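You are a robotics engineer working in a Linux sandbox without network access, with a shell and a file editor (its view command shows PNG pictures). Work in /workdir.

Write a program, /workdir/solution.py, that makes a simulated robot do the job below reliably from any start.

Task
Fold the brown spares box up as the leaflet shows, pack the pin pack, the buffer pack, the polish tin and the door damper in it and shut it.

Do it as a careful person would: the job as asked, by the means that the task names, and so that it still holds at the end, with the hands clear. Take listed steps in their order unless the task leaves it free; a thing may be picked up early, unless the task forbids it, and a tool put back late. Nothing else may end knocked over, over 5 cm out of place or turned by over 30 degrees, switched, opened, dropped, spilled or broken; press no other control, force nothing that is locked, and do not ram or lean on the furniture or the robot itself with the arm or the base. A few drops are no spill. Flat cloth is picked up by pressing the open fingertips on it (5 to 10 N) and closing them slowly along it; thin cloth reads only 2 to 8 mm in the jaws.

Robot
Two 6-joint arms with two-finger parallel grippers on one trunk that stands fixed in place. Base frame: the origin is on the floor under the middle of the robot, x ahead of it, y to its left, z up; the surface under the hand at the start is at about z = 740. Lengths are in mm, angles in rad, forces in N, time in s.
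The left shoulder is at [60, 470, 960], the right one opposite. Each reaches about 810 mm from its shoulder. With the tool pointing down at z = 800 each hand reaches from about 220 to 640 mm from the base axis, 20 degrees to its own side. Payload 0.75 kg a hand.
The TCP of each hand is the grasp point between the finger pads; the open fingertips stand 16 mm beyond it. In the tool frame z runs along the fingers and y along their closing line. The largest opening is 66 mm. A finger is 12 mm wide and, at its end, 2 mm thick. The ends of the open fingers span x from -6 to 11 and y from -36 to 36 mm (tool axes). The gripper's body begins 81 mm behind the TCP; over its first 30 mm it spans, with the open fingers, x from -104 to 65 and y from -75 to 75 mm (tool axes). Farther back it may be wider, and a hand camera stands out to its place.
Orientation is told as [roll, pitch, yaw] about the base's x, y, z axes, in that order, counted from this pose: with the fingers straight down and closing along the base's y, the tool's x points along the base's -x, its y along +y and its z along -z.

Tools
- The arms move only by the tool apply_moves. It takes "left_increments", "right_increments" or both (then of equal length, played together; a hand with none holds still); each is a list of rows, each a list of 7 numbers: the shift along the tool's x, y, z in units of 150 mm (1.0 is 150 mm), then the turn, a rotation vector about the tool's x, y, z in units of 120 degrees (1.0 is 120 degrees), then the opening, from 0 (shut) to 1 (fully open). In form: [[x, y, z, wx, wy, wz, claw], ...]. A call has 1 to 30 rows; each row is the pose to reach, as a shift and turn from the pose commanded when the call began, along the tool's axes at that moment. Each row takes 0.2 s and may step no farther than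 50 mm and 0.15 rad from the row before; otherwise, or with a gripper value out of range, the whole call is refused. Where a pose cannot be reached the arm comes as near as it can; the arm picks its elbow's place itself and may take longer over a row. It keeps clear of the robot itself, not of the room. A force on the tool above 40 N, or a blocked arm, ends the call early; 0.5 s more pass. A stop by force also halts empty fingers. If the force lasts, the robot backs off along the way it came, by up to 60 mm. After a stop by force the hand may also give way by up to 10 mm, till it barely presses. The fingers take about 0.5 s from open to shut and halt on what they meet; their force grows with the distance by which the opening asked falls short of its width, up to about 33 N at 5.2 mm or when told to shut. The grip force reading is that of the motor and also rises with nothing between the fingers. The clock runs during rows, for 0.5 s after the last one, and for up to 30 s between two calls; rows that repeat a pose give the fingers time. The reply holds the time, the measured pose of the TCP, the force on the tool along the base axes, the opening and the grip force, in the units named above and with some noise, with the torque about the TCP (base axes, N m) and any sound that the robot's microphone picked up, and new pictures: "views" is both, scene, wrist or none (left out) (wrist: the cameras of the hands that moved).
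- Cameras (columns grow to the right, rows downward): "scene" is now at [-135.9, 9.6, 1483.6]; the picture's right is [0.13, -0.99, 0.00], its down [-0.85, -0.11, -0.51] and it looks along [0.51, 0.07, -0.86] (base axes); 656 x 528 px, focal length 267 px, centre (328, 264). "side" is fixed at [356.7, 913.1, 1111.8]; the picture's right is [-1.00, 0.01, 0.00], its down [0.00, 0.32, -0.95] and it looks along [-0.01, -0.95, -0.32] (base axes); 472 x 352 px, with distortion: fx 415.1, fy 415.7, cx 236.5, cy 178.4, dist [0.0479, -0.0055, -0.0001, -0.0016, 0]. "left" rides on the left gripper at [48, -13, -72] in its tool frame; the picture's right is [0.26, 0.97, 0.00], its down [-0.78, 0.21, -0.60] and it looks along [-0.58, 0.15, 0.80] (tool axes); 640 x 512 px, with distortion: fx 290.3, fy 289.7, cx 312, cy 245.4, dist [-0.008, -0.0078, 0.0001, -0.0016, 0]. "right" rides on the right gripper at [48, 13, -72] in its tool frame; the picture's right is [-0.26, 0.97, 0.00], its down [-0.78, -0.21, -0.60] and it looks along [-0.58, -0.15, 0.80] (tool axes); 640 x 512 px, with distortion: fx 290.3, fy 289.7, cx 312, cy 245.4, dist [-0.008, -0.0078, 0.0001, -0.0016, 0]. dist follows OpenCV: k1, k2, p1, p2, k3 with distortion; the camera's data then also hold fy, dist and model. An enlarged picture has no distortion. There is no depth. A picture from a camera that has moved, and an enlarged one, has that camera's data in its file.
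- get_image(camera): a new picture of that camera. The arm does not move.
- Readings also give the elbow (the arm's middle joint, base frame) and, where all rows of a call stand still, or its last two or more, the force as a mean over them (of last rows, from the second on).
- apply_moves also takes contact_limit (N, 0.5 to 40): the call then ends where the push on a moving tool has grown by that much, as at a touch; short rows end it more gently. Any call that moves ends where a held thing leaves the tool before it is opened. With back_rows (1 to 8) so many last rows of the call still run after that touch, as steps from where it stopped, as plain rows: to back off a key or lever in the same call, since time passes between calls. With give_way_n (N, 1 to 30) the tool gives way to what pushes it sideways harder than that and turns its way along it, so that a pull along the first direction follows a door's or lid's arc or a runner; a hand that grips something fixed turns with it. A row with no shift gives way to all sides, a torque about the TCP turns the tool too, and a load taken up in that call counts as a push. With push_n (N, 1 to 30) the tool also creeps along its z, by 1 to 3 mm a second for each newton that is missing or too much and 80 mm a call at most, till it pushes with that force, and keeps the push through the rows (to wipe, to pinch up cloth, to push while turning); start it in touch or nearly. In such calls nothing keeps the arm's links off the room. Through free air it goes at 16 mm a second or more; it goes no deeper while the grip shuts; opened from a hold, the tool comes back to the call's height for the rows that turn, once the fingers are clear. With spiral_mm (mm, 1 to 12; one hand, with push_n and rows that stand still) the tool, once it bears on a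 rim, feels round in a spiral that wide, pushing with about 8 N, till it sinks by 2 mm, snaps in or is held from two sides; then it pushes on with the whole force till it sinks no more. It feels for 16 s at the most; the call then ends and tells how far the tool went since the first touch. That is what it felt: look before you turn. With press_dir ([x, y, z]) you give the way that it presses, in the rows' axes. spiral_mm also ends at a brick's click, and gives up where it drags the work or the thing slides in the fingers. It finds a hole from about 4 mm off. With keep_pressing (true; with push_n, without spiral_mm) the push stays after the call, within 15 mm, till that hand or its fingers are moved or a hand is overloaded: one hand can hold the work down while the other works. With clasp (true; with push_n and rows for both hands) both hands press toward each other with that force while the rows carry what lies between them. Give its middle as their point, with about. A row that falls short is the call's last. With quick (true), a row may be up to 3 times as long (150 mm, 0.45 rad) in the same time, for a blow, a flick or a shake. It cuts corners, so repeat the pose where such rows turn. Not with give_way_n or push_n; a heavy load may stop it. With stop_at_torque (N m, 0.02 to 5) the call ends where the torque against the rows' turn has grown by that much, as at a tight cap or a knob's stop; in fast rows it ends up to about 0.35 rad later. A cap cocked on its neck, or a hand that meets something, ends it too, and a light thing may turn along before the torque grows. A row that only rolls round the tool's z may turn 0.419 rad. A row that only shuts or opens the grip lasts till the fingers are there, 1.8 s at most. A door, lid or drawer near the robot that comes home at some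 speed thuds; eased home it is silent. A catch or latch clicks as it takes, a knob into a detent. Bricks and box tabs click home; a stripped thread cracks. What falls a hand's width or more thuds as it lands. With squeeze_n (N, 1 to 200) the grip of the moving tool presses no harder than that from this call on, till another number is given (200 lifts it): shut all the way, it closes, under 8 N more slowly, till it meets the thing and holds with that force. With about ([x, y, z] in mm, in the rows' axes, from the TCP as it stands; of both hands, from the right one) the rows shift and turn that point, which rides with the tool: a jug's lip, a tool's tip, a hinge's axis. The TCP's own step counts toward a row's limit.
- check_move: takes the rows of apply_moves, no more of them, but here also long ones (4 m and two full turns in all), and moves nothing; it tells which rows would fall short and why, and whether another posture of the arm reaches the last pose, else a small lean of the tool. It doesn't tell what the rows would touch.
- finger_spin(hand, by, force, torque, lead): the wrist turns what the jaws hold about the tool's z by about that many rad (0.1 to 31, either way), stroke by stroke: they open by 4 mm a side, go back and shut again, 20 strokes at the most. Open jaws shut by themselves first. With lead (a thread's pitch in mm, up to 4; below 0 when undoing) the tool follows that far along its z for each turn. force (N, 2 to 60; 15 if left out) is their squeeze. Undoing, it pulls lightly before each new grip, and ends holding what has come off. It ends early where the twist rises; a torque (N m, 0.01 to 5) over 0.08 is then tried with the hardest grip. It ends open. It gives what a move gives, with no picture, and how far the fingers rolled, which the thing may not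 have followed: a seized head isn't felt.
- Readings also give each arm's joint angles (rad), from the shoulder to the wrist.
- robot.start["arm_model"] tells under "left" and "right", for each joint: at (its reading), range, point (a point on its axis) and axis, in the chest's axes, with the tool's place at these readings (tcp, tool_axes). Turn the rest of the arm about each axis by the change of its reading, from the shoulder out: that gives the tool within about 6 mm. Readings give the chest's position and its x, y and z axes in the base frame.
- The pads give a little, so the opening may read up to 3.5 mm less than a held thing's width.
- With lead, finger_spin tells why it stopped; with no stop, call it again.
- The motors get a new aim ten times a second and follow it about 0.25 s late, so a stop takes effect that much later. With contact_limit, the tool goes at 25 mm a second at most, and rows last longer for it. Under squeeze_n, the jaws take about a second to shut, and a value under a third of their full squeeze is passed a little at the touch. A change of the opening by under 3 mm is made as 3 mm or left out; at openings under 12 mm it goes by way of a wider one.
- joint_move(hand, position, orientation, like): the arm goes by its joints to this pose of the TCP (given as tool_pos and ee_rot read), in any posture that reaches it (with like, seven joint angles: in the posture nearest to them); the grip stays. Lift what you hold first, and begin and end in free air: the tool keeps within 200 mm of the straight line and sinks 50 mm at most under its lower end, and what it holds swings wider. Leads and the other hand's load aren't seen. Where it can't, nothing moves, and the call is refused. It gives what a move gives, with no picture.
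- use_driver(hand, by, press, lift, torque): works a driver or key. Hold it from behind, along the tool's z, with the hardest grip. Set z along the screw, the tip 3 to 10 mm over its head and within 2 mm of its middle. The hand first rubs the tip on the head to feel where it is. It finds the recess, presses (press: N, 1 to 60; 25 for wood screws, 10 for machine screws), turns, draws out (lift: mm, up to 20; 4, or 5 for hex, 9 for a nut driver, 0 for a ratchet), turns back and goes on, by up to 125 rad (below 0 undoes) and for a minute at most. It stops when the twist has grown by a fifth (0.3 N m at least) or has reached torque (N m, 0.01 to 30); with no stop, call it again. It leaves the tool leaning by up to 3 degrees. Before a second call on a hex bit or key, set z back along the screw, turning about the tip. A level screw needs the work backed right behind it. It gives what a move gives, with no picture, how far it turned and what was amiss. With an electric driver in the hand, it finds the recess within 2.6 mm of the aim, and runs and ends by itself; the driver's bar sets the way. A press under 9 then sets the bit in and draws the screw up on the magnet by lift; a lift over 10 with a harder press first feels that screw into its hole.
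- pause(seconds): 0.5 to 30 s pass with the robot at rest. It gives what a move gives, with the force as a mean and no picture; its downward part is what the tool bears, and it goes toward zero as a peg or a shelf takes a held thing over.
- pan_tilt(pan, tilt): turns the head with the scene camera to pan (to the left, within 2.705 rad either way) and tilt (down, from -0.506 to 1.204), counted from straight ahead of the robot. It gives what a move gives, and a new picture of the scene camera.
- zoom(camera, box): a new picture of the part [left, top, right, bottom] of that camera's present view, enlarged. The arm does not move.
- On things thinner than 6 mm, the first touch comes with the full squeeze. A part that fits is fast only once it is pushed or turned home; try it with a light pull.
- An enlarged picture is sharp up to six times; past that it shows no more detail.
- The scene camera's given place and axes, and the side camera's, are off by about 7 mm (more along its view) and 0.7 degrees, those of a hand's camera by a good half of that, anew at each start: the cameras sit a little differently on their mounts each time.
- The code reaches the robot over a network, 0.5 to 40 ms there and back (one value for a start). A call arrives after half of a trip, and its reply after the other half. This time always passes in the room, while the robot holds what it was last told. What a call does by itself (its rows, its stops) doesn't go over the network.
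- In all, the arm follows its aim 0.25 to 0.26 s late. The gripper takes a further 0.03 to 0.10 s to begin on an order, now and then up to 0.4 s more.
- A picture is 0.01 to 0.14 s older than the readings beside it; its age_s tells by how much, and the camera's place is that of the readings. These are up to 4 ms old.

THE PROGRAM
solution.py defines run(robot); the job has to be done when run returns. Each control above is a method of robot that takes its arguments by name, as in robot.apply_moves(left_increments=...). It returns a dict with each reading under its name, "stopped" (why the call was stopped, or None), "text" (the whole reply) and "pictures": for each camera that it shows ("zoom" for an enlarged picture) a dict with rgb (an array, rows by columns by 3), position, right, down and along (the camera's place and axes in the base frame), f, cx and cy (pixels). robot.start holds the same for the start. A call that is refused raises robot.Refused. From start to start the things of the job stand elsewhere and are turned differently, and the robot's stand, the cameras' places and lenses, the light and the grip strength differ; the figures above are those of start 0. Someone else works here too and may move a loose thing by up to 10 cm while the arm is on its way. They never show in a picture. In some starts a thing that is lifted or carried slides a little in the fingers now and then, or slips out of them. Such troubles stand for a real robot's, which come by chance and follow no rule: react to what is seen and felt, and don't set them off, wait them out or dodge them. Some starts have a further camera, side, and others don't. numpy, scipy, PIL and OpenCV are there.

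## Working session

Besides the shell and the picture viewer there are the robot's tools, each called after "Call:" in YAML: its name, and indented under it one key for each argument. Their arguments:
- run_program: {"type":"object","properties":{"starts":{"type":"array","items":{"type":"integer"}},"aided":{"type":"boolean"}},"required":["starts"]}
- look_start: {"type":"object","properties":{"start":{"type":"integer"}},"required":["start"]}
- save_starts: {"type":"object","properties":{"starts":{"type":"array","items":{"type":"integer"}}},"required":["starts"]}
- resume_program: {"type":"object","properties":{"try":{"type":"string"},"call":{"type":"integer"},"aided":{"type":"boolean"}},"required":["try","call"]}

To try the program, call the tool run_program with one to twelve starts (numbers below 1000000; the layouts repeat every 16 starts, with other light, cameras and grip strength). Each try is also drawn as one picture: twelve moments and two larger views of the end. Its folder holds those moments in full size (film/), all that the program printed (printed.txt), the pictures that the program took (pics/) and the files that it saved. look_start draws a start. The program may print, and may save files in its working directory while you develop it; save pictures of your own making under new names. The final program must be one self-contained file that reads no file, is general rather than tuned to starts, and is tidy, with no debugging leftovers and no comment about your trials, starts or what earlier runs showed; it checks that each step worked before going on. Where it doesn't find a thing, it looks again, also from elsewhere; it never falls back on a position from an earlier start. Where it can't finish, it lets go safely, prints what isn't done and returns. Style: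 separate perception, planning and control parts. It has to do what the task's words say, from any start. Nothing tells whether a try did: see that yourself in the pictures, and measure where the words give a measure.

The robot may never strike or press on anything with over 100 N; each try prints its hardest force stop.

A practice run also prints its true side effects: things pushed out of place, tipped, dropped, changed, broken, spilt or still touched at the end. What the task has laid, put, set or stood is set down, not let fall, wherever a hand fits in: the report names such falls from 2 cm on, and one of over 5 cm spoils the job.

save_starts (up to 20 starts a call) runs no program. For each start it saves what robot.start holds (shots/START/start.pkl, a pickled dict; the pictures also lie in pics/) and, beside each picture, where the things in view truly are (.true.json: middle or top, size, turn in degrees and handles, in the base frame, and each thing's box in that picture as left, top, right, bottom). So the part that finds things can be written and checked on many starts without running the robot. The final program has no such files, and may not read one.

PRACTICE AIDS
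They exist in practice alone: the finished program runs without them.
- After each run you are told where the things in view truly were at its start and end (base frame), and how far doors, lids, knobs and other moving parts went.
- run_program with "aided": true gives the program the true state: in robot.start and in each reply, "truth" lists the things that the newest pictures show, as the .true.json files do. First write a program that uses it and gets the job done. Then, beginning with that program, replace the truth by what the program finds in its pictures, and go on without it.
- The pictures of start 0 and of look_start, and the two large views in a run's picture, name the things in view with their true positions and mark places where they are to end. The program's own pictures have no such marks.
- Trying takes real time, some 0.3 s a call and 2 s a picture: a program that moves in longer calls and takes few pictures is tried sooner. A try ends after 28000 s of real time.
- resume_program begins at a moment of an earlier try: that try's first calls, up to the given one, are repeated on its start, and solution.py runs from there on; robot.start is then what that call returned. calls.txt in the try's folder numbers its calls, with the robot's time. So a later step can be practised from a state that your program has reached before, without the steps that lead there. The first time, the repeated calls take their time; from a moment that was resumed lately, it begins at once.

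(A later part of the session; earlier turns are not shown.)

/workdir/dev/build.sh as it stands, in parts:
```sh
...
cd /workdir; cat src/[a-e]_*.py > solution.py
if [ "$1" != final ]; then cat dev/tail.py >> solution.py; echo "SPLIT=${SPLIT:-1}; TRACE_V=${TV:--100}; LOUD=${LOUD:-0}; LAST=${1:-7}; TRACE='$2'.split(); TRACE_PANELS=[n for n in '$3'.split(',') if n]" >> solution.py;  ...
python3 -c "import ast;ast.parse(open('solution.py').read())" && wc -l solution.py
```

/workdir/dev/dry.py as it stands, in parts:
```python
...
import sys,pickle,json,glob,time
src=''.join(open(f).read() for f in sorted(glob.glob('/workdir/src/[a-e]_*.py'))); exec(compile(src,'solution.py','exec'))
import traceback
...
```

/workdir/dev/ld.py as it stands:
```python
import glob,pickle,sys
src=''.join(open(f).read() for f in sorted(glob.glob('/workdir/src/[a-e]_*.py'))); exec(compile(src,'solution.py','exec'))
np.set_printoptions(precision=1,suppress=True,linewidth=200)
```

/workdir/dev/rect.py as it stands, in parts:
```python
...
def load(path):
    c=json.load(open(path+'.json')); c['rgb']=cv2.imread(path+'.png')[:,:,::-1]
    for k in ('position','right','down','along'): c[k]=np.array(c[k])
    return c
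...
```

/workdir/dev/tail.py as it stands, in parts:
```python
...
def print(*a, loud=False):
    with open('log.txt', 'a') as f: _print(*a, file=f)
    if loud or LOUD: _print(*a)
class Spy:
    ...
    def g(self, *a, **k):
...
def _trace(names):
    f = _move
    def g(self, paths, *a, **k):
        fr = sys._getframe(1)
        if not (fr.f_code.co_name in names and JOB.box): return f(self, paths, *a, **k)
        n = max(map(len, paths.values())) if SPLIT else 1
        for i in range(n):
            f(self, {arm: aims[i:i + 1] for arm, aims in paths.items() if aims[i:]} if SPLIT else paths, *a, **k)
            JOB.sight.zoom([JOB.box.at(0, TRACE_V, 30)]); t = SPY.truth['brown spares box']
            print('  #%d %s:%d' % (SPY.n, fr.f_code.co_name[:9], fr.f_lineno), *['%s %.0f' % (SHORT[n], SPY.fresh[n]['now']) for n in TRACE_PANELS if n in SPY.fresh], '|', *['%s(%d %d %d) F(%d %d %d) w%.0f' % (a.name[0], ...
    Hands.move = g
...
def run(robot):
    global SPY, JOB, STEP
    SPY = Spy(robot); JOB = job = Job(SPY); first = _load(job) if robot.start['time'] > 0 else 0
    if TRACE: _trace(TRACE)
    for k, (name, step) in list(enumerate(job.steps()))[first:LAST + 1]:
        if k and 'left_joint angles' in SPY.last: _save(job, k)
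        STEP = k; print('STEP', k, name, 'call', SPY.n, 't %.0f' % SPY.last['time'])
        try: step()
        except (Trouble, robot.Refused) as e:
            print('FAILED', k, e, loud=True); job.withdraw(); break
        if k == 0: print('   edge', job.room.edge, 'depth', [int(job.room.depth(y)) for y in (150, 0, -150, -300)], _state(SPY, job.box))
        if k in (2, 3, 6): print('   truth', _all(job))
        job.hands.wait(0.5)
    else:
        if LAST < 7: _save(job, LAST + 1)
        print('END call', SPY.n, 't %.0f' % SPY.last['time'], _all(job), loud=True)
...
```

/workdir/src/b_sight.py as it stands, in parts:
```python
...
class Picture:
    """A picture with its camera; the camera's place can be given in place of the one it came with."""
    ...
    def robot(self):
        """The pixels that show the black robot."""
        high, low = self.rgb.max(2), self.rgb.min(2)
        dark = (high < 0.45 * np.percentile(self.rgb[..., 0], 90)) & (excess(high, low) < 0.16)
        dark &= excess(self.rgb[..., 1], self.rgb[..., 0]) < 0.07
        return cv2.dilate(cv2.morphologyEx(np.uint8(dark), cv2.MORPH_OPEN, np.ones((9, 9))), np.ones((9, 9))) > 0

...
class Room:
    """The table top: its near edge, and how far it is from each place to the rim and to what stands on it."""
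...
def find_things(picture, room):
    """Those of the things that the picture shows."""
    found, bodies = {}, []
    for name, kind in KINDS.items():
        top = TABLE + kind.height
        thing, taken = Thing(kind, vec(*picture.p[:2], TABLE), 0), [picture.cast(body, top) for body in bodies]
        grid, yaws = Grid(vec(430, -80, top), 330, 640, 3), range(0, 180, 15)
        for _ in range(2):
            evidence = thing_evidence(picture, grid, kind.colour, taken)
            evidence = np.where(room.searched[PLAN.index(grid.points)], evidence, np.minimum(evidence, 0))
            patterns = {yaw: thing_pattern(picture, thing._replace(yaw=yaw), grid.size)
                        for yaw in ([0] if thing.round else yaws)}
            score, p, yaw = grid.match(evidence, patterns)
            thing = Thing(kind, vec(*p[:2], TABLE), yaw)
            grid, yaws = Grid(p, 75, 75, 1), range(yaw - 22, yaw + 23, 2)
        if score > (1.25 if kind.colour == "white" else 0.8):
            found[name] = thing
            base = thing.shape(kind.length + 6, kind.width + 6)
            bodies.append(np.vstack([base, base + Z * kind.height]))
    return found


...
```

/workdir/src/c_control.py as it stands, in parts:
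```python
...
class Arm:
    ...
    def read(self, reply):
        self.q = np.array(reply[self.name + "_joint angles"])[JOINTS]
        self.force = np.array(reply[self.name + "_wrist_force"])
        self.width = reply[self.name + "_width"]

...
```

Call:
run_program:
  starts: [2,6,12,9]
  aided: true

```text
start 2: the program crashed; ended at 234 s after 147 calls; force stops 0; side effects: spares box is still touched; picture: runs/069_start2/film.png
truly, at the start (base frame, mm): brown spares box middle [350.0, -142.0, 741.0], turned 154.0 degrees; pin pack middle [330.0, 299.0, 750.0], turned -95.0 degrees; brown spares box inside top [349.0, -143.0, 743.0], turned 154.0 degrees; buffer pack middle [385.0, 211.0, 749.0], turned 172.0 degrees; polish tin middle [567.0, 201.0, 749.0], turned -142.0 degrees; door damper middle [501.0, 111.0, 748.0], turned -82.0 degrees; brown spares box right front ear middle [288.0, 9.0, 741.0], turned to -0.0 degrees (shut 90.0, open 0.0); brown spares box right side middle [240.0, -88.0, 741.0], turned to 0.0 degrees (shut 90.0, open 0.0); brown spares box front wall middle [397.0, -45.0, 741.0], turned to -0.0 degrees (shut 90.0, open 0.0); brown spares box wall top middle [410.0, -19.0, 741.0], turned to -0.0 degrees (shut 90.0, open 0.0); brown spares box inner wall middle [422.0, 6.0, 741.0], turned to -0.0 degrees (shut 90.0, open 0.0); brown spares box right back ear middle [193.0, -184.0, 741.0], turned to 0.0 degrees (shut 90.0, open 0.0); brown spares box back wall middle [302.0, -238.0, 741.0], turned to -0.0 degrees (shut 90.0, open 0.0); brown spares box left front ear middle [507.0, -99.0, 741.0], turned to -0.0 degrees (shut 90.0, open 0.0); brown spares box left side middle [459.0, -196.0, 741.0],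 turned to 0.0 degrees (shut 90.0, open 0.0); brown spares box right lid wing middle [155.0, -283.0, 741.0], turned to 0.0 degrees (shut 90.0, open 0.0)
truly, at the end (base frame, mm): brown spares box middle [358.0, -72.0, 741.0], turned 178.0 degrees; pin pack middle [330.0, 299.0, 750.0], turned -95.0 degrees; brown spares box inside top [358.0, -73.0, 743.0], turned 178.0 degrees; buffer pack middle [385.0, 211.0, 749.0], turned 172.0 degrees; polish tin middle [567.0, 201.0, 749.0], turned -142.0 degrees; door damper middle [495.0, 241.0, 748.0], turned -27.0 degrees; brown spares box right side middle [236.0, -68.0, 742.0], turned to 0.0 degrees (shut 90.0, open 0.0); brown spares box front wall middle [361.0, 36.0, 742.0], turned to 0.0 degrees (shut 90.0, open 0.0); brown spares box left side middle [454.0, -74.0, 767.0], turned to 91.0 degrees (shut 90.0, open 0.0); brown spares box right front ear middle [239.0, 39.0, 742.0], turned to 0.0 degrees (shut 90.0, open 0.0); brown spares box wall top middle [362.0, 65.0, 742.0], turned to -0.0 degrees (shut 90.0, open 0.0); brown spares box inner wall middle [363.0, 93.0, 742.0], turned to 0.0 degrees (shut 90.0, open 0.0); brown spares box left back ear middle [466.0, -177.0, 767.0], turned to -31.3 degrees (shut 90.0, open 0.0); brown spares box back wall middle [355.0, -179.0, 741.0], turned to 0.0 degrees (shut 90.0, open 0.0); brown spares box left front ear middle [472.0, 29.0, 767.0], turned to -31.3 degrees (shut 90.0, open 0.0); brown spares box right back ear middle [233.0, -175.0, 742.0], turned to 0.0 degrees (shut 90.0, open 0.0)
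truly, parts that move: brown spares box right front ear turns from 90 (shut) to 0 (open) degrees: -0 at the start, -0 to -0 on the way, 0 at the end; brown spares box right side turns from 90 (shut) to 0 (open) degrees: 0 at the start, 0 to 0 on the way, 0 at the end; brown spares box front wall turns from 90 (shut) to 0 (open) degrees: -0 at the start, -0 to -0 on the way, 0 at the end; brown spares box wall top turns from 90 (shut) to 0 (open) degrees: -0 at the start, -0.1 to -0 on the way, -0 at the end; brown spares box inner wall turns from 90 (shut) to 0 (open) degrees: -0 at the start, -0 to 0.1 on the way, 0 at the end; brown spares box right back ear turns from 90 (shut) to 0 (open) degrees: 0 at the start, 0 to 0 on the way, 0 at the end; brown spares box back wall turns from 90 (shut) to 0 (open) degrees: -0 at the start, -0 to -0 on the way, 0 at the end; brown spares box left front ear turns from 90 (shut) to 0 (open) degrees: -0 at the start, -65.7 to -0 on the way, -31.3 at the end
Traceback (most recent call last):
  File "solution.py", line 1913, in run
    try: step()
         ~~~~^^
  File "solution.py", line 1502, in fold_sides
    self.persist(lambda: self.angle(side + " side") > 85.5, lambda: self.fold_side(side),
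    ~~~~~~~~~~~~^^^^^^^^^^^^^^^^^^^^^^^^^^^^^^^^^^^^^^^^^^^^^^^^^^^^^^^^^^^^^^^^^^^^^^^^^
  File "solution.py", line 1198, in persist
    action()
    ~~~~~~^^
  File "solution.py", line 1502, in <lambda>
    self.persist(lambda: self.angle(side + " side") > 85.5, lambda: self.fold_side(side),
                                                                    ~~~~~~~~~~~~~~^^^^^^
  File "solution.py", line 1843, in g
    try: r = f(self, *a, **k)
             ~^^^^^^^^^^^^^^^
  File "solution.py", line 1843, in g
    try: r = f(self, *a, **k)
             ~^^^^^^^^^^^^^^^
  File "solution.py", line 1511, in fold_side
    self.crease(side + " side", Section(box.at(96.5 * s, 0), box.U * s, X), 51, top, 6)
    ~~~~~~~~~~~^^^^^^^^^^^^^^^^^^^^^^^^^^^^^^^^^^^^^^^^^^^^^^^^^^^^^^^^^^^^^^^^^^^^^^^^
  File "solution.py", line 1849, in g
    if after: after(self, r, *a, **k)
              ~~~~~^^^^^^^^^^^^^^^^^^
  File "solution.py", line 1905, in <lambda>
    _wrap(Job, 'crease', after=lambda s, r, name, cut, *a, **k: print('      crease', name, *cut.log))
                                                                                             ^^^^^^^
AttributeError: 'Section' object has no attribute 'log'

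start 6: the program crashed; ended at 331 s after 213 calls; force stops 0; side effects: spares box is still touched; picture: runs/069_start6/film.png
truly, at the start (base frame, mm): brown spares box middle [442.0, -177.0, 741.0], turned -175.0 degrees; pin pack middle [330.0, 127.0, 750.0], turned -34.0 degrees; brown spares box inside top [442.0, -179.0, 743.0], turned -175.0 degrees; buffer pack middle [370.0, 229.0, 749.0], turned -3.0 degrees; polish tin middle [556.0, 228.0, 749.0], turned -139.0 degrees; door damper middle [444.0, 97.0, 748.0], turned -21.0 degrees; brown spares box right side middle [320.0, -188.0, 741.0], turned to 0.0 degrees (shut 90.0, open 0.0); brown spares box right front ear middle [311.0, -80.0, 741.0], turned to -0.0 degrees (shut 90.0, open 0.0); brown spares box front wall middle [433.0, -70.0, 741.0], turned to -0.0 degrees (shut 90.0, open 0.0); brown spares box right back ear middle [330.0, -294.0, 741.0], turned to 0.0 degrees (shut 90.0, open 0.0); brown spares box wall top middle [431.0, -42.0, 741.0], turned to -0.0 degrees (shut 90.0, open 0.0); brown spares box inner wall middle [428.0, -13.0, 741.0], turned to -0.0 degrees (shut 90.0, open 0.0); brown spares box back wall middle [451.0, -284.0, 741.0], turned to -0.0 degrees (shut 90.0, open 0.0); brown spares box left side middle [564.0, -167.0, 741.0], turned to 0.0 degrees (shut 90.0, open 0.0); brown spares box left front ear middle [555.0, -60.0, 741.0], turned to -0.0 degrees (shut 90.0, open 0.0); brown spares box right lid wing middle [349.0, -398.0, 741.0], turned to 0.0 degrees (shut 90.0, open 0.0)
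truly, at the end (base frame, mm): brown spares box middle [363.0, -76.0, 741.0], turned -178.0 degrees; pin pack middle [299.0, 303.0, 750.0], turned -37.0 degrees; brown spares box inside top [363.0, -78.0, 743.0], turned -178.0 degrees; buffer pack middle [370.0, 229.0, 749.0], turned -3.0 degrees; polish tin middle [556.0, 228.0, 749.0], turned -139.0 degrees; door damper middle [474.0, 212.0, 748.0], turned -33.0 degrees; brown spares box right side middle [241.0, -80.0, 742.0], turned to 0.0 degrees (shut 90.0, open 0.0); brown spares box front wall middle [360.0, 31.0, 742.0], turned to 0.0 degrees (shut 90.0, open 0.0); brown spares box left side middle [458.0, -73.0, 767.0], turned to 93.0 degrees (shut 90.0, open 0.0); brown spares box right front ear middle [238.0, 28.0, 742.0], turned to 0.0 degrees (shut 90.0, open 0.0); brown spares box wall top middle [360.0, 60.0, 742.0], turned to -0.0 degrees (shut 90.0, open 0.0); brown spares box back wall middle [366.0, -183.0, 742.0], turned to 0.0 degrees (shut 90.0, open 0.0); brown spares box left back ear middle [479.0, -174.0, 768.0], turned to -38.1 degrees (shut 90.0, open 0.0); brown spares box inner wall middle [359.0, 88.0, 742.0], turned to 0.0 degrees (shut 90.0, open 0.0); brown spares box left front ear middle [474.0, 28.0, 768.0], turned to -38.1 degrees (shut 90.0, open 0.0); brown spares box right back ear middle [244.0, -186.0, 742.0], turned to 0.0 degrees (shut 90.0, open 0.0)
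truly, parts that move: brown spares box right side turns from 90 (shut) to 0 (open) degrees: 0 at the start, 0 to 0 on the way, 0 at the end; brown spares box right front ear turns from 90 (shut) to 0 (open) degrees: -0 at the start, -0 to -0 on the way, 0 at the end; brown spares box front wall turns from 90 (shut) to 0 (open) degrees: -0 at the start, -0 to -0 on the way, 0 at the end; brown spares box right back ear turns from 90 (shut) to 0 (open) degrees: 0 at the start, 0 to 0 on the way, 0 at the end; brown spares box wall top turns from 90 (shut) to 0 (open) degrees: -0 at the start, -0 to -0 on the way, -0 at the end; brown spares box inner wall turns from 90 (shut) to 0 (open) degrees: -0 at the start, -0 to -0 on the way, 0 at the end; brown spares box back wall turns from 90 (shut) to 0 (open) degrees: -0 at the start, -0 to 0.1 on the way, 0 at the end; brown spares box left side turns from 90 (shut) to 0 (open) degrees: 0 at the start, 0 to 159 on the way, 93 at the end
   #109 TROUBLE the door damper has moved @ carry:1401
   #119 TROUBLE the door damper has moved @ carry:1401
   #129 TROUBLE the door damper has moved @ carry:1401
   #139 TROUBLE the door damper has moved @ carry:1401
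Traceback (most recent call last):
  File "solution.py", line 1913, in run
    try: step()
         ~~~~^^
  File "solution.py", line 1502, in fold_sides
    self.persist(lambda: self.angle(side + " side") > 85.5, lambda: self.fold_side(side),
    ~~~~~~~~~~~~^^^^^^^^^^^^^^^^^^^^^^^^^^^^^^^^^^^^^^^^^^^^^^^^^^^^^^^^^^^^^^^^^^^^^^^^^
  File "solution.py", line 1198, in persist
    action()
    ~~~~~~^^
  File "solution.py", line 1502, in <lambda>
    self.persist(lambda: self.angle(side + " side") > 85.5, lambda: self.fold_side(side),
                                                                    ~~~~~~~~~~~~~~^^^^^^
  File "solution.py", line 1843, in g
    try: r = f(self, *a, **k)
             ~^^^^^^^^^^^^^^^
  File "solution.py", line 1843, in g
    try: r = f(self, *a, **k)
             ~^^^^^^^^^^^^^^^
  File "solution.py", line 1511, in fold_side
    self.crease(side + " side", Section(box.at(96.5 * s, 0), box.U * s, X), 51, top, 6)
    ~~~~~~~~~~~^^^^^^^^^^^^^^^^^^^^^^^^^^^^^^^^^^^^^^^^^^^^^^^^^^^^^^^^^^^^^^^^^^^^^^^^
  File "solution.py", line 1849, in g
    if after: after(self, r, *a, **k)
              ~~~~~^^^^^^^^^^^^^^^^^^
  File "solution.py", line 1905, in <lambda>
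    _wrap(Job, 'crease', after=lambda s, r, name, cut, *a, **k: print('      crease', name, *cut.log))
                                                                                             ^^^^^^^
AttributeError: 'Section' object has no attribute 'log'

start 12: the program crashed; ended at 297 s after 186 calls; force stops 0; side effects: spares box is still touched; picture: runs/069_start12/film.png
truly, at the start (base frame, mm): brown spares box middle [315.0, -128.0, 741.0], turned -149.0 degrees; pin pack middle [407.0, 131.0, 750.0], turned -168.0 degrees; brown spares box inside top [316.0, -130.0, 743.0], turned -149.0 degrees; buffer pack middle [566.0, 53.0, 749.0], turned -7.0 degrees; polish tin middle [222.0, 198.0, 749.0], turned -74.0 degrees; door damper middle [309.0, 122.0, 748.0], turned -154.0 degrees; brown spares box left front ear middle [364.0, 27.0, 741.0], turned to -0.0 degrees (shut 90.0, open 0.0); brown spares box back wall middle [370.0, -220.0, 741.0], turned to -0.0 degrees (shut 90.0, open 0.0); brown spares box right side middle [210.0, -191.0, 741.0], turned to 0.0 degrees (shut 90.0, open 0.0); brown spares box inner wall middle [230.0, 13.0, 741.0], turned to -0.0 degrees (shut 90.0, open 0.0); brown spares box left side middle [419.0, -65.0, 741.0], turned to 0.0 degrees (shut 90.0, open 0.0); brown spares box wall top middle [244.0, -12.0, 741.0], turned to -0.0 degrees (shut 90.0, open 0.0); brown spares box front wall middle [259.0, -36.0, 741.0], turned to -0.0 degrees (shut 90.0, open 0.0); brown spares box right back ear middle [266.0, -283.0, 741.0], turned to 0.0 degrees (shut 90.0, open 0.0); brown spares box left back ear middle [475.0, -156.0, 741.0], turned to 0.0 degrees (shut 90.0, open 0.0); brown spares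 box right front ear middle [155.0, -99.0, 741.0], turned to -0.0 degrees (shut 90.0, open 0.0)
truly, at the end (base frame, mm): brown spares box middle [342.0, -72.0, 741.0], turned -177.0 degrees; pin pack middle [407.0, 214.0, 750.0], turned 144.0 degrees; brown spares box inside top [342.0, -74.0, 743.0], turned -177.0 degrees; buffer pack middle [566.0, 53.0, 749.0], turned -7.0 degrees; polish tin middle [222.0, 198.0, 749.0], turned -74.0 degrees; door damper middle [302.0, 247.0, 748.0], turned 138.0 degrees; brown spares box right side middle [220.0, -78.0, 742.0], turned to 0.0 degrees (shut 90.0, open 0.0); brown spares box front wall middle [337.0, 35.0, 742.0], turned to 0.0 degrees (shut 90.0, open 0.0); brown spares box left side middle [438.0, -67.0, 767.0], turned to 88.9 degrees (shut 90.0, open 0.0); brown spares box right front ear middle [215.0, 30.0, 742.0], turned to 0.0 degrees (shut 90.0, open 0.0); brown spares box wall top middle [335.0, 64.0, 742.0], turned to -0.1 degrees (shut 90.0, open 0.0); brown spares box back wall middle [347.0, -179.0, 741.0], turned to 0.0 degrees (shut 90.0, open 0.0); brown spares box inner wall middle [334.0, 92.0, 742.0], turned to 0.1 degrees (shut 90.0, open 0.0); brown spares box left back ear middle [454.0, -171.0, 767.0], turned to -22.4 degrees (shut 90.0, open 0.0); brown spares box left front ear middle [445.0, 38.0, 767.0], turned to -22.5 degrees (shut 90.0, open 0.0); brown spares box right back ear middle [225.0, -184.0, 742.0], turned to 0.0 degrees (shut 90.0, open 0.0)
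truly, parts that move: brown spares box left front ear turns from 90 (shut) to 0 (open) degrees: -0 at the start, -49.9 to -0 on the way, -22.5 at the end; brown spares box back wall turns from 90 (shut) to 0 (open) degrees: -0 at the start, -0 to -0 on the way, 0 at the end; brown spares box right side turns from 90 (shut) to 0 (open) degrees: 0 at the start, 0 to 0 on the way, 0 at the end; brown spares box inner wall turns from 90 (shut) to 0 (open) degrees: -0 at the start, -0 to 0.1 on the way, 0.1 at the end; brown spares box left side turns from 90 (shut) to 0 (open) degrees: 0 at the start, 0 to 152.4 on the way, 88.9 at the end; brown spares box wall top turns from 90 (shut) to 0 (open) degrees: -0 at the start, -0.1 to 0.2 on the way, -0.1 at the end; brown spares box front wall turns from 90 (shut) to 0 (open) degrees: -0 at the start, -0 to -0 on the way, 0 at the end; brown spares box right back ear turns from 90 (shut) to 0 (open) degrees: 0 at the start, 0 to 0 on the way, 0 at the end
   #104 TROUBLE stopped in row 4 (left hand): the held thing left the tool; the commanded pose is now the  @ carry:1416
Traceback (most recent call last):
  File "solution.py", line 1913, in run
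    try: step()
         ~~~~^^
  File "solution.py", line 1502, in fold_sides
    self.persist(lambda: self.angle(side + " side") > 85.5, lambda: self.fold_side(side),
    ~~~~~~~~~~~~^^^^^^^^^^^^^^^^^^^^^^^^^^^^^^^^^^^^^^^^^^^^^^^^^^^^^^^^^^^^^^^^^^^^^^^^^
  File "solution.py", line 1198, in persist
    action()
    ~~~~~~^^
  File "solution.py", line 1502, in <lambda>
    self.persist(lambda: self.angle(side + " side") > 85.5, lambda: self.fold_side(side),
                                                                    ~~~~~~~~~~~~~~^^^^^^
  File "solution.py", line 1843, in g
    try: r = f(self, *a, **k)
             ~^^^^^^^^^^^^^^^
  File "solution.py", line 1843, in g
    try: r = f(self, *a, **k)
             ~^^^^^^^^^^^^^^^
  File "solution.py", line 1511, in fold_side
    self.crease(side + " side", Section(box.at(96.5 * s, 0), box.U * s, X), 51, top, 6)
    ~~~~~~~~~~~^^^^^^^^^^^^^^^^^^^^^^^^^^^^^^^^^^^^^^^^^^^^^^^^^^^^^^^^^^^^^^^^^^^^^^^^
  File "solution.py", line 1849, in g
    if after: after(self, r, *a, **k)
              ~~~~~^^^^^^^^^^^^^^^^^^
  File "solution.py", line 1905, in <lambda>
    _wrap(Job, 'crease', after=lambda s, r, name, cut, *a, **k: print('      crease', name, *cut.log))
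                                                                                             ^^^^^^^
AttributeError: 'Section' object has no attribute 'log'

start 9: the program crashed; ended at 286 s after 184 calls; force stops 0; side effects: spares box is still touched; picture: runs/069_start9/film.png
truly, at the start (base frame, mm): brown spares box middle [332.0, -210.0, 741.0], turned 175.0 degrees; pin pack middle [388.0, 84.0, 750.0], turned 62.0 degrees; brown spares box inside top [332.0, -212.0, 743.0], turned 175.0 degrees; buffer pack middle [498.0, 112.0, 749.0], turned -82.0 degrees; polish tin middle [290.0, 58.0, 749.0], turned 53.0 degrees; door damper middle [589.0, 139.0, 748.0], turned -64.0 degrees; brown spares box left side middle [454.0, -220.0, 741.0], turned to 0.0 degrees (shut 90.0, open 0.0); brown spares box left back ear middle [445.0, -327.0, 741.0], turned to 0.0 degrees (shut 90.0, open 0.0); brown spares box back wall middle [323.0, -317.0, 741.0], turned to -0.0 degrees (shut 90.0, open 0.0); brown spares box left front ear middle [462.0, -113.0, 741.0], turned to -0.0 degrees (shut 90.0, open 0.0); brown spares box front wall middle [341.0, -103.0, 741.0], turned to -0.0 degrees (shut 90.0, open 0.0); brown spares box left lid wing middle [426.0, -431.0, 741.0], turned to 0.0 degrees (shut 90.0, open 0.0); brown spares box lid middle [315.0, -419.0, 741.0], turned to 0.0 degrees (shut 90.0, open 0.0); brown spares box wall top middle [343.0, -75.0, 741.0], turned to -0.0 degrees (shut 90.0, open 0.0); brown spares box right side middle [210.0, -200.0, 741.0], turned to 0.0 degrees (shut 90.0, open 0.0); leaflet middle [660.0, -185.0, 873.0], turned -88.0 degrees
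truly, at the end (base frame, mm): brown spares box middle [355.0, -68.0, 741.0], turned 180.0 degrees; pin pack middle [385.0, 222.0, 750.0], turned 144.0 degrees; brown spares box inside top [355.0, -70.0, 743.0], turned 180.0 degrees; buffer pack middle [494.0, 222.0, 749.0], turned -30.0 degrees; polish tin middle [294.0, 219.0, 749.0], turned 66.0 degrees; door damper middle [589.0, 139.0, 748.0], turned -64.0 degrees; brown spares box right side middle [233.0, -68.0, 742.0], turned to 0.0 degrees (shut 90.0, open 0.0); brown spares box front wall middle [356.0, 39.0, 742.0], turned to 0.0 degrees (shut 90.0, open 0.0); brown spares box left side middle [452.0, -69.0, 767.0], turned to 89.9 degrees (shut 90.0, open 0.0); brown spares box right front ear middle [234.0, 40.0, 742.0], turned to 0.0 degrees (shut 90.0, open 0.0); brown spares box wall top middle [356.0, 68.0, 742.0], turned to -0.1 degrees (shut 90.0, open 0.0); brown spares box back wall middle [355.0, -176.0, 742.0], turned to 0.0 degrees (shut 90.0, open 0.0); brown spares box left back ear middle [464.0, -173.0, 767.0], turned to -26.3 degrees (shut 90.0, open 0.0); brown spares box inner wall middle [356.0, 96.0, 742.0], turned to 0.1 degrees (shut 90.0, open 0.0); brown spares box left front ear middle [465.0, 35.0, 767.0], turned to -26.3 degrees (shut 90.0, open 0.0); brown spares box right back ear middle [233.0, -174.0, 742.0], turned to 0.0 degrees (shut 90.0, open 0.0)
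truly, parts that move: brown spares box left side turns from 90 (shut) to 0 (open) degrees: 0 at the start, 0 to 154 on the way, 89.9 at the end; brown spares box left back ear turns from 90 (shut) to 0 (open) degrees: 0 at the start, -55.7 to 0 on the way, -26.3 at the end; brown spares box back wall turns from 90 (shut) to 0 (open) degrees: -0 at the start, -0 to -0 on the way, 0 at the end; brown spares box left front ear turns from 90 (shut) to 0 (open) degrees: -0 at the start, -55.8 to -0 on the way, -26.3 at the end; brown spares box front wall turns from 90 (shut) to 0 (open) degrees: -0 at the start, -0 to -0 on the way, 0 at the end; brown spares box left lid wing turns from 90 (shut) to 0 (open) degrees: 0 at the start, 0 to 0.1 on the way, 0.1 at the end; brown spares box lid turns from 90 (shut) to 0 (open) degrees: 0 at the start, 0 to 0 on the way, 0 at the end; brown spares box wall top turns from 90 (shut) to 0 (open) degrees: -0 at the start, -0.1 to -0 on the way, -0.1 at the end
Traceback (most recent call last):
  File "solution.py", line 1913, in run
    try: step()
         ~~~~^^
  File "solution.py", line 1502, in fold_sides
    self.persist(lambda: self.angle(side + " side") > 85.5, lambda: self.fold_side(side),
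    ~~~~~~~~~~~~^^^^^^^^^^^^^^^^^^^^^^^^^^^^^^^^^^^^^^^^^^^^^^^^^^^^^^^^^^^^^^^^^^^^^^^^^
  File "solution.py", line 1198, in persist
    action()
    ~~~~~~^^
  File "solution.py", line 1502, in <lambda>
    self.persist(lambda: self.angle(side + " side") > 85.5, lambda: self.fold_side(side),
                                                                    ~~~~~~~~~~~~~~^^^^^^
  File "solution.py", line 1843, in g
    try: r = f(self, *a, **k)
             ~^^^^^^^^^^^^^^^
  File "solution.py", line 1843, in g
    try: r = f(self, *a, **k)
             ~^^^^^^^^^^^^^^^
  File "solution.py", line 1511, in fold_side
    self.crease(side + " side", Section(box.at(96.5 * s, 0), box.U * s, X), 51, top, 6)
    ~~~~~~~~~~~^^^^^^^^^^^^^^^^^^^^^^^^^^^^^^^^^^^^^^^^^^^^^^^^^^^^^^^^^^^^^^^^^^^^^^^^
  File "solution.py", line 1849, in g
    if after: after(self, r, *a, **k)
              ~~~~~^^^^^^^^^^^^^^^^^^
  File "solution.py", line 1905, in <lambda>
    _wrap(Job, 'crease', after=lambda s, r, name, cut, *a, **k: print('      crease', name, *cut.log))
                                                                                             ^^^^^^^
AttributeError: 'Section' object has no attribute 'log'
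```

```bash
cd /workdir; python3 - <<'E'
s=open('dev/tail.py').read()
s=s.replace("*cut.log))","*getattr(cut, 'log', [])))").replace("    f = _move\n    def g(self, paths, *a, **k):\n        fr = sys._getframe(1)\n","    f = _move\n    def g(self, paths, *a, **k):\n        fr = sys._getframe(1); L = fr.f_locals\n        if fr.f_code.co_name == 'crease' and 'now' in L: L['cut'].__dict__.setdefault('log', []).append('%d@%d' % (L['now'], L['force']))\n")
s=s.replace("        except (Trouble, robot.Refused) as e:\n            print('FAILED'","        except Exception as e:\n            if not isinstance(e, Trouble): print(traceback.format_exc())\n            print('FAILED'")
open('dev/tail.py','w').write(s)
E
cat runs/069_start6/log.txt | cut -c1-120 | head -20; ls runs/069_start6/pics | grep png | awk -F_ '$1>=98 && $1<=122' | tr '\n' ' '
```

```text
STEP 0 find the blank and the things call 0 t 0
   edge 230.0 depth [858, 590, 602, 614] (445,-177,185) err(3,0,0)
STEP 1 fold the sides up call 80 t 146
   mark 81 far
   #82 carry l pin pack (331,124)->(298,300) tilt 0 roll 0
   #102 carry l door damper (436,98)->(466,216) tilt 0 roll 0
   #109 TROUBLE the door damper has moved @ carry:1401
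   #112 carry l door damper (436,98)->(466,216) tilt 0 roll 0
   #119 TROUBLE the door damper has moved @ carry:1401
   #122 carry l door damper (436,98)->(466,216) tilt 0 roll 0
   #129 TROUBLE the door damper has moved @ carry:1401
   #132 carry l door damper (436,98)->(466,216) tilt 0 roll 0
   #139 TROUBLE the door damper has moved @ carry:1401
   #142 carry l door damper (436,98)->(466,216) tilt 0 roll 0
   #162 drag (445,-177,185)->(350,-65)
101_zoom.png 104_left.png 122_zoom.png 
```

```bash
cd /workdir; ls runs/069_start6/pics | grep png | tr '\n' ' ' | cut -c1-900; cat > /tmp/t7.py <<'E'
exec(open('/workdir/dev/ld.py').read())
import json
st=pickle.load(open(sorted(glob.glob('/workdir/state/6_*.pkl'),key=lambda f:float(f.split('_')[-1][:-4]))[0],'rb'))
room=Room.__new__(Room); room.__dict__=st['room']
def pic(f,place=None):
    d=json.load(open(f+'.json')); d['rgb']=cv2.imread(f+'.png')[...,::-1].copy(); return Picture(d,place)
print({n:(t[0][:2],t[1]) for n,t in st['things'].items()})
for f,pl in (('101_zoom',st['place']),('104_left',None)):
    print(f,{n:(t.p[:2],t.yaw) for n,t in find_things(pic('/workdir/runs/069_start6/pics/'+f,pl),room).items()})
a=cv2.imread('/workdir/runs/069_start6/pics/101_zoom.png')[170:300,170:330]; b=cv2.imread('/workdir/runs/069_start6/pics/104_left.png')
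cv2.imwrite('/tmp/m.png',np.hstack([cv2.resize(a,(630,512),interpolation=cv2.INTER_CUBIC),b]))
E
python3 /tmp/t7.py
```

```text
000_left.png 000_right.png 000_scene.png 000_side.png 004_scene.png 005_zoom.png 006_zoom.png 011_left.png 015_left.png 019_left.png 023_left.png 026_left.png 030_left.png 034_left.png 037_left.png 043_right.png 046_right.png 050_right.png 054_right.png 057_right.png 061_right.png 065_right.png 070_right.png 074_zoom.png 075_zoom.png 077_zoom.png 078_zoom.png 079_zoom.png 082_left.png 086_left.png 091_left.png 096_left.png 101_zoom.png 104_left.png 122_zoom.png 123_zoom.png 127_left.png 128_zoom.png 131_zoom.png 133_zoom.png 134_zoom.png 138_left.png 139_zoom.png 142_zoom.png 144_zoom.png 145_zoom.png 149_left.png 150_zoom.png 153_zoom.png 155_zoom.png 156_zoom.png 160_left.png 161_zoom.png 164_zoom.png 166_zoom.png 167_zoom.png 171_left.png 188_zoom.png 189_zoom.png 192_zoom.png 206_zoom.png 207_zoom.png 208_zoom.png 209_zoom.png 211_zoom.png 
{'polish tin': (array([554., 227.]), 0), 'pin pack': (array([331., 124.]), 146), 'buffer pack': (array([370., 226.]), 4), 'door damper': (array([436.,  98.]), 161)}
101_zoom {'polish tin': (array([554., 227.]), 0), 'buffer pack': (array([370., 226.]), 4), 'door damper': (array([436.,  98.]), 161)}
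104_left {'pin pack': (array([337., 125.]), 141), 'door damper': (array([442.,  87.]), 154)}
```

View /tmp/m.png

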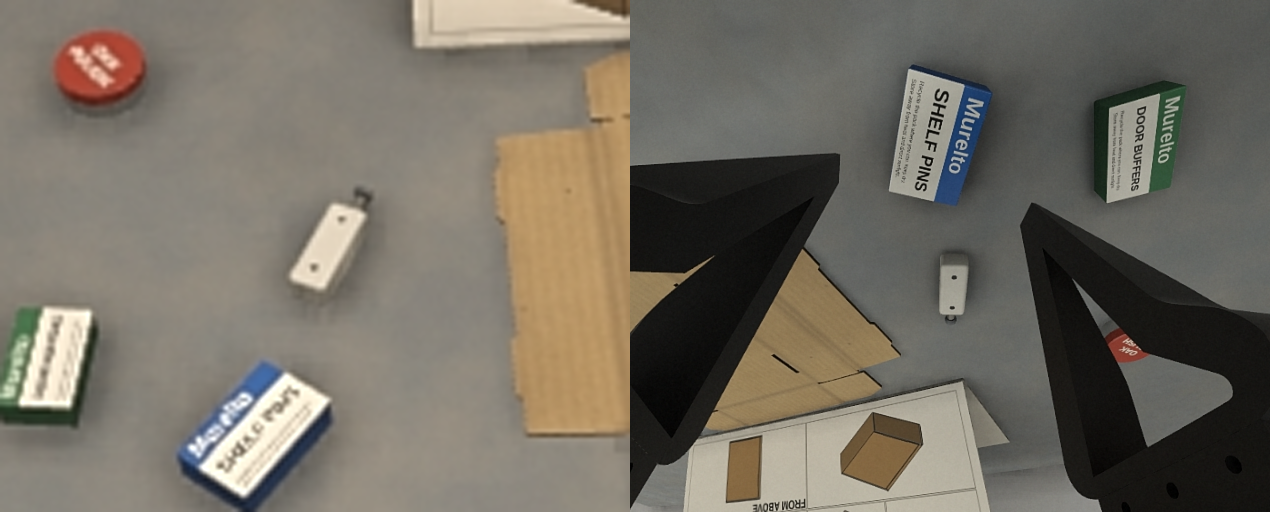

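```bash
cd /workdir; cat > /tmp/t7.py <<'E'
src=''.join(open(f).read() for f in sorted(__import__('glob').glob('/workdir/src/[a-e]_*.py')))
src=src.replace("        if score > (1.25","        print('   ',name,'%.2f'%score,thing.p[:2],thing.yaw)\n        if score > (1.25")
exec(src); import json,pickle,glob
st=pickle.load(open(sorted(glob.glob('/workdir/state/6_*.pkl'),key=lambda f:float(f.split('_')[-1][:-4]))[0],'rb'))
room=Room.__new__(Room); room.__dict__=st['room']
def pic(f,place=None):
    d=json.load(open(f+'.json')); d['rgb']=cv2.imread(f+'.png')[...,::-1].copy(); return Picture(d,place)
for f,pl in (('101_zoom',st['place']),('127_left',None),('128_zoom',st['place']),('171_left',None)):
    print(f); find_things(pic('/workdir/runs/069_start6/pics/'+f,pl),room)
cv2.imwrite('/tmp/m.png',cv2.imread('/workdir/runs/069_start6/pics/127_left.png'))
E
python3 /tmp/t7.py
```

```text
101_zoom
    polish tin 1.46 [554. 227.] 0
    pin pack 0.78 [334. 124.] 150
    buffer pack 0.85 [370. 226.] 4
    door damper 1.35 [436.  98.] 161
127_left
    polish tin 0.34 [443.  99.] 0
    pin pack 0.15 [604. -69.] 143
    buffer pack 0.30 [449.  97.] 172
    door damper 1.16 [444.  99.] 154
128_zoom
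    polish tin 1.45 [554. 227.] 0
    pin pack 0.33 [366. 234.] -8
    buffer pack 0.70 [369. 226.] -2
    door damper 1.29 [370. 219.] 0
171_left
    polish tin 0.34 [443. 100.] 0
    pin pack 0.15 [580. -37.] 53
    buffer pack 0.32 [399. 238.] 94
    door damper 1.18 [443.  99.] 154
```

View /tmp/m.png

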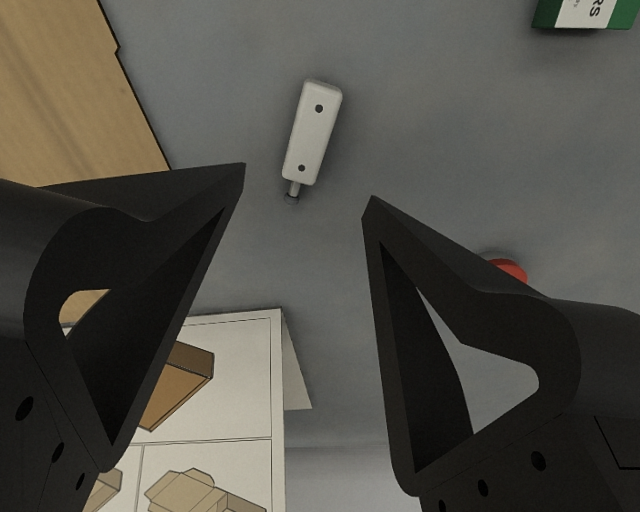

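```bash
cd /workdir && wc -l src/*.py dev/*.py && cat dev/build.sh
```

```text
   244 src/a_model.py
   370 src/b_sight.py
   287 src/c_control.py
   249 src/d_plan.py
   654 src/e_job.py
   338 dev/aid.py
    15 dev/an1.py
    36 dev/an2.py
    28 dev/an3.py
    19 dev/an4.py
    16 dev/an5.py
    16 dev/an6.py
    14 dev/an7.py
   291 dev/core.py
   121 dev/ctl.py
    88 dev/dry.py
    23 dev/fake.py
    13 dev/hold.py
    16 dev/hold2.py
    30 dev/kin.py
     3 dev/ld.py
    79 dev/lib.py
    91 dev/model.py
    16 dev/mont.py
    87 dev/ops.py
    27 dev/rect.py
    15 dev/rect2.py
    11 dev/sub.py
   120 dev/tail.py
    25 dev/tf.py
  3342 total
#!/bin/bash
# build.sh final | build.sh LAST [trace function names] [trace panel names,comma separated]
cd /workdir; cat src/[a-e]_*.py > solution.py
if [ "$1" != final ]; then cat dev/tail.py >> solution.py; echo "SPLIT=${SPLIT:-1}; TRACE_V=${TV:--100}; LOUD=${LOUD:-0}; LAST=${1:-7}; TRACE='$2'.split(); TRACE_PANELS=[n for n in '$3'.split(',') if n]" >> solution.py; fi
python3 -c "import ast;ast.parse(open('solution.py').read())" && wc -l solution.py
```

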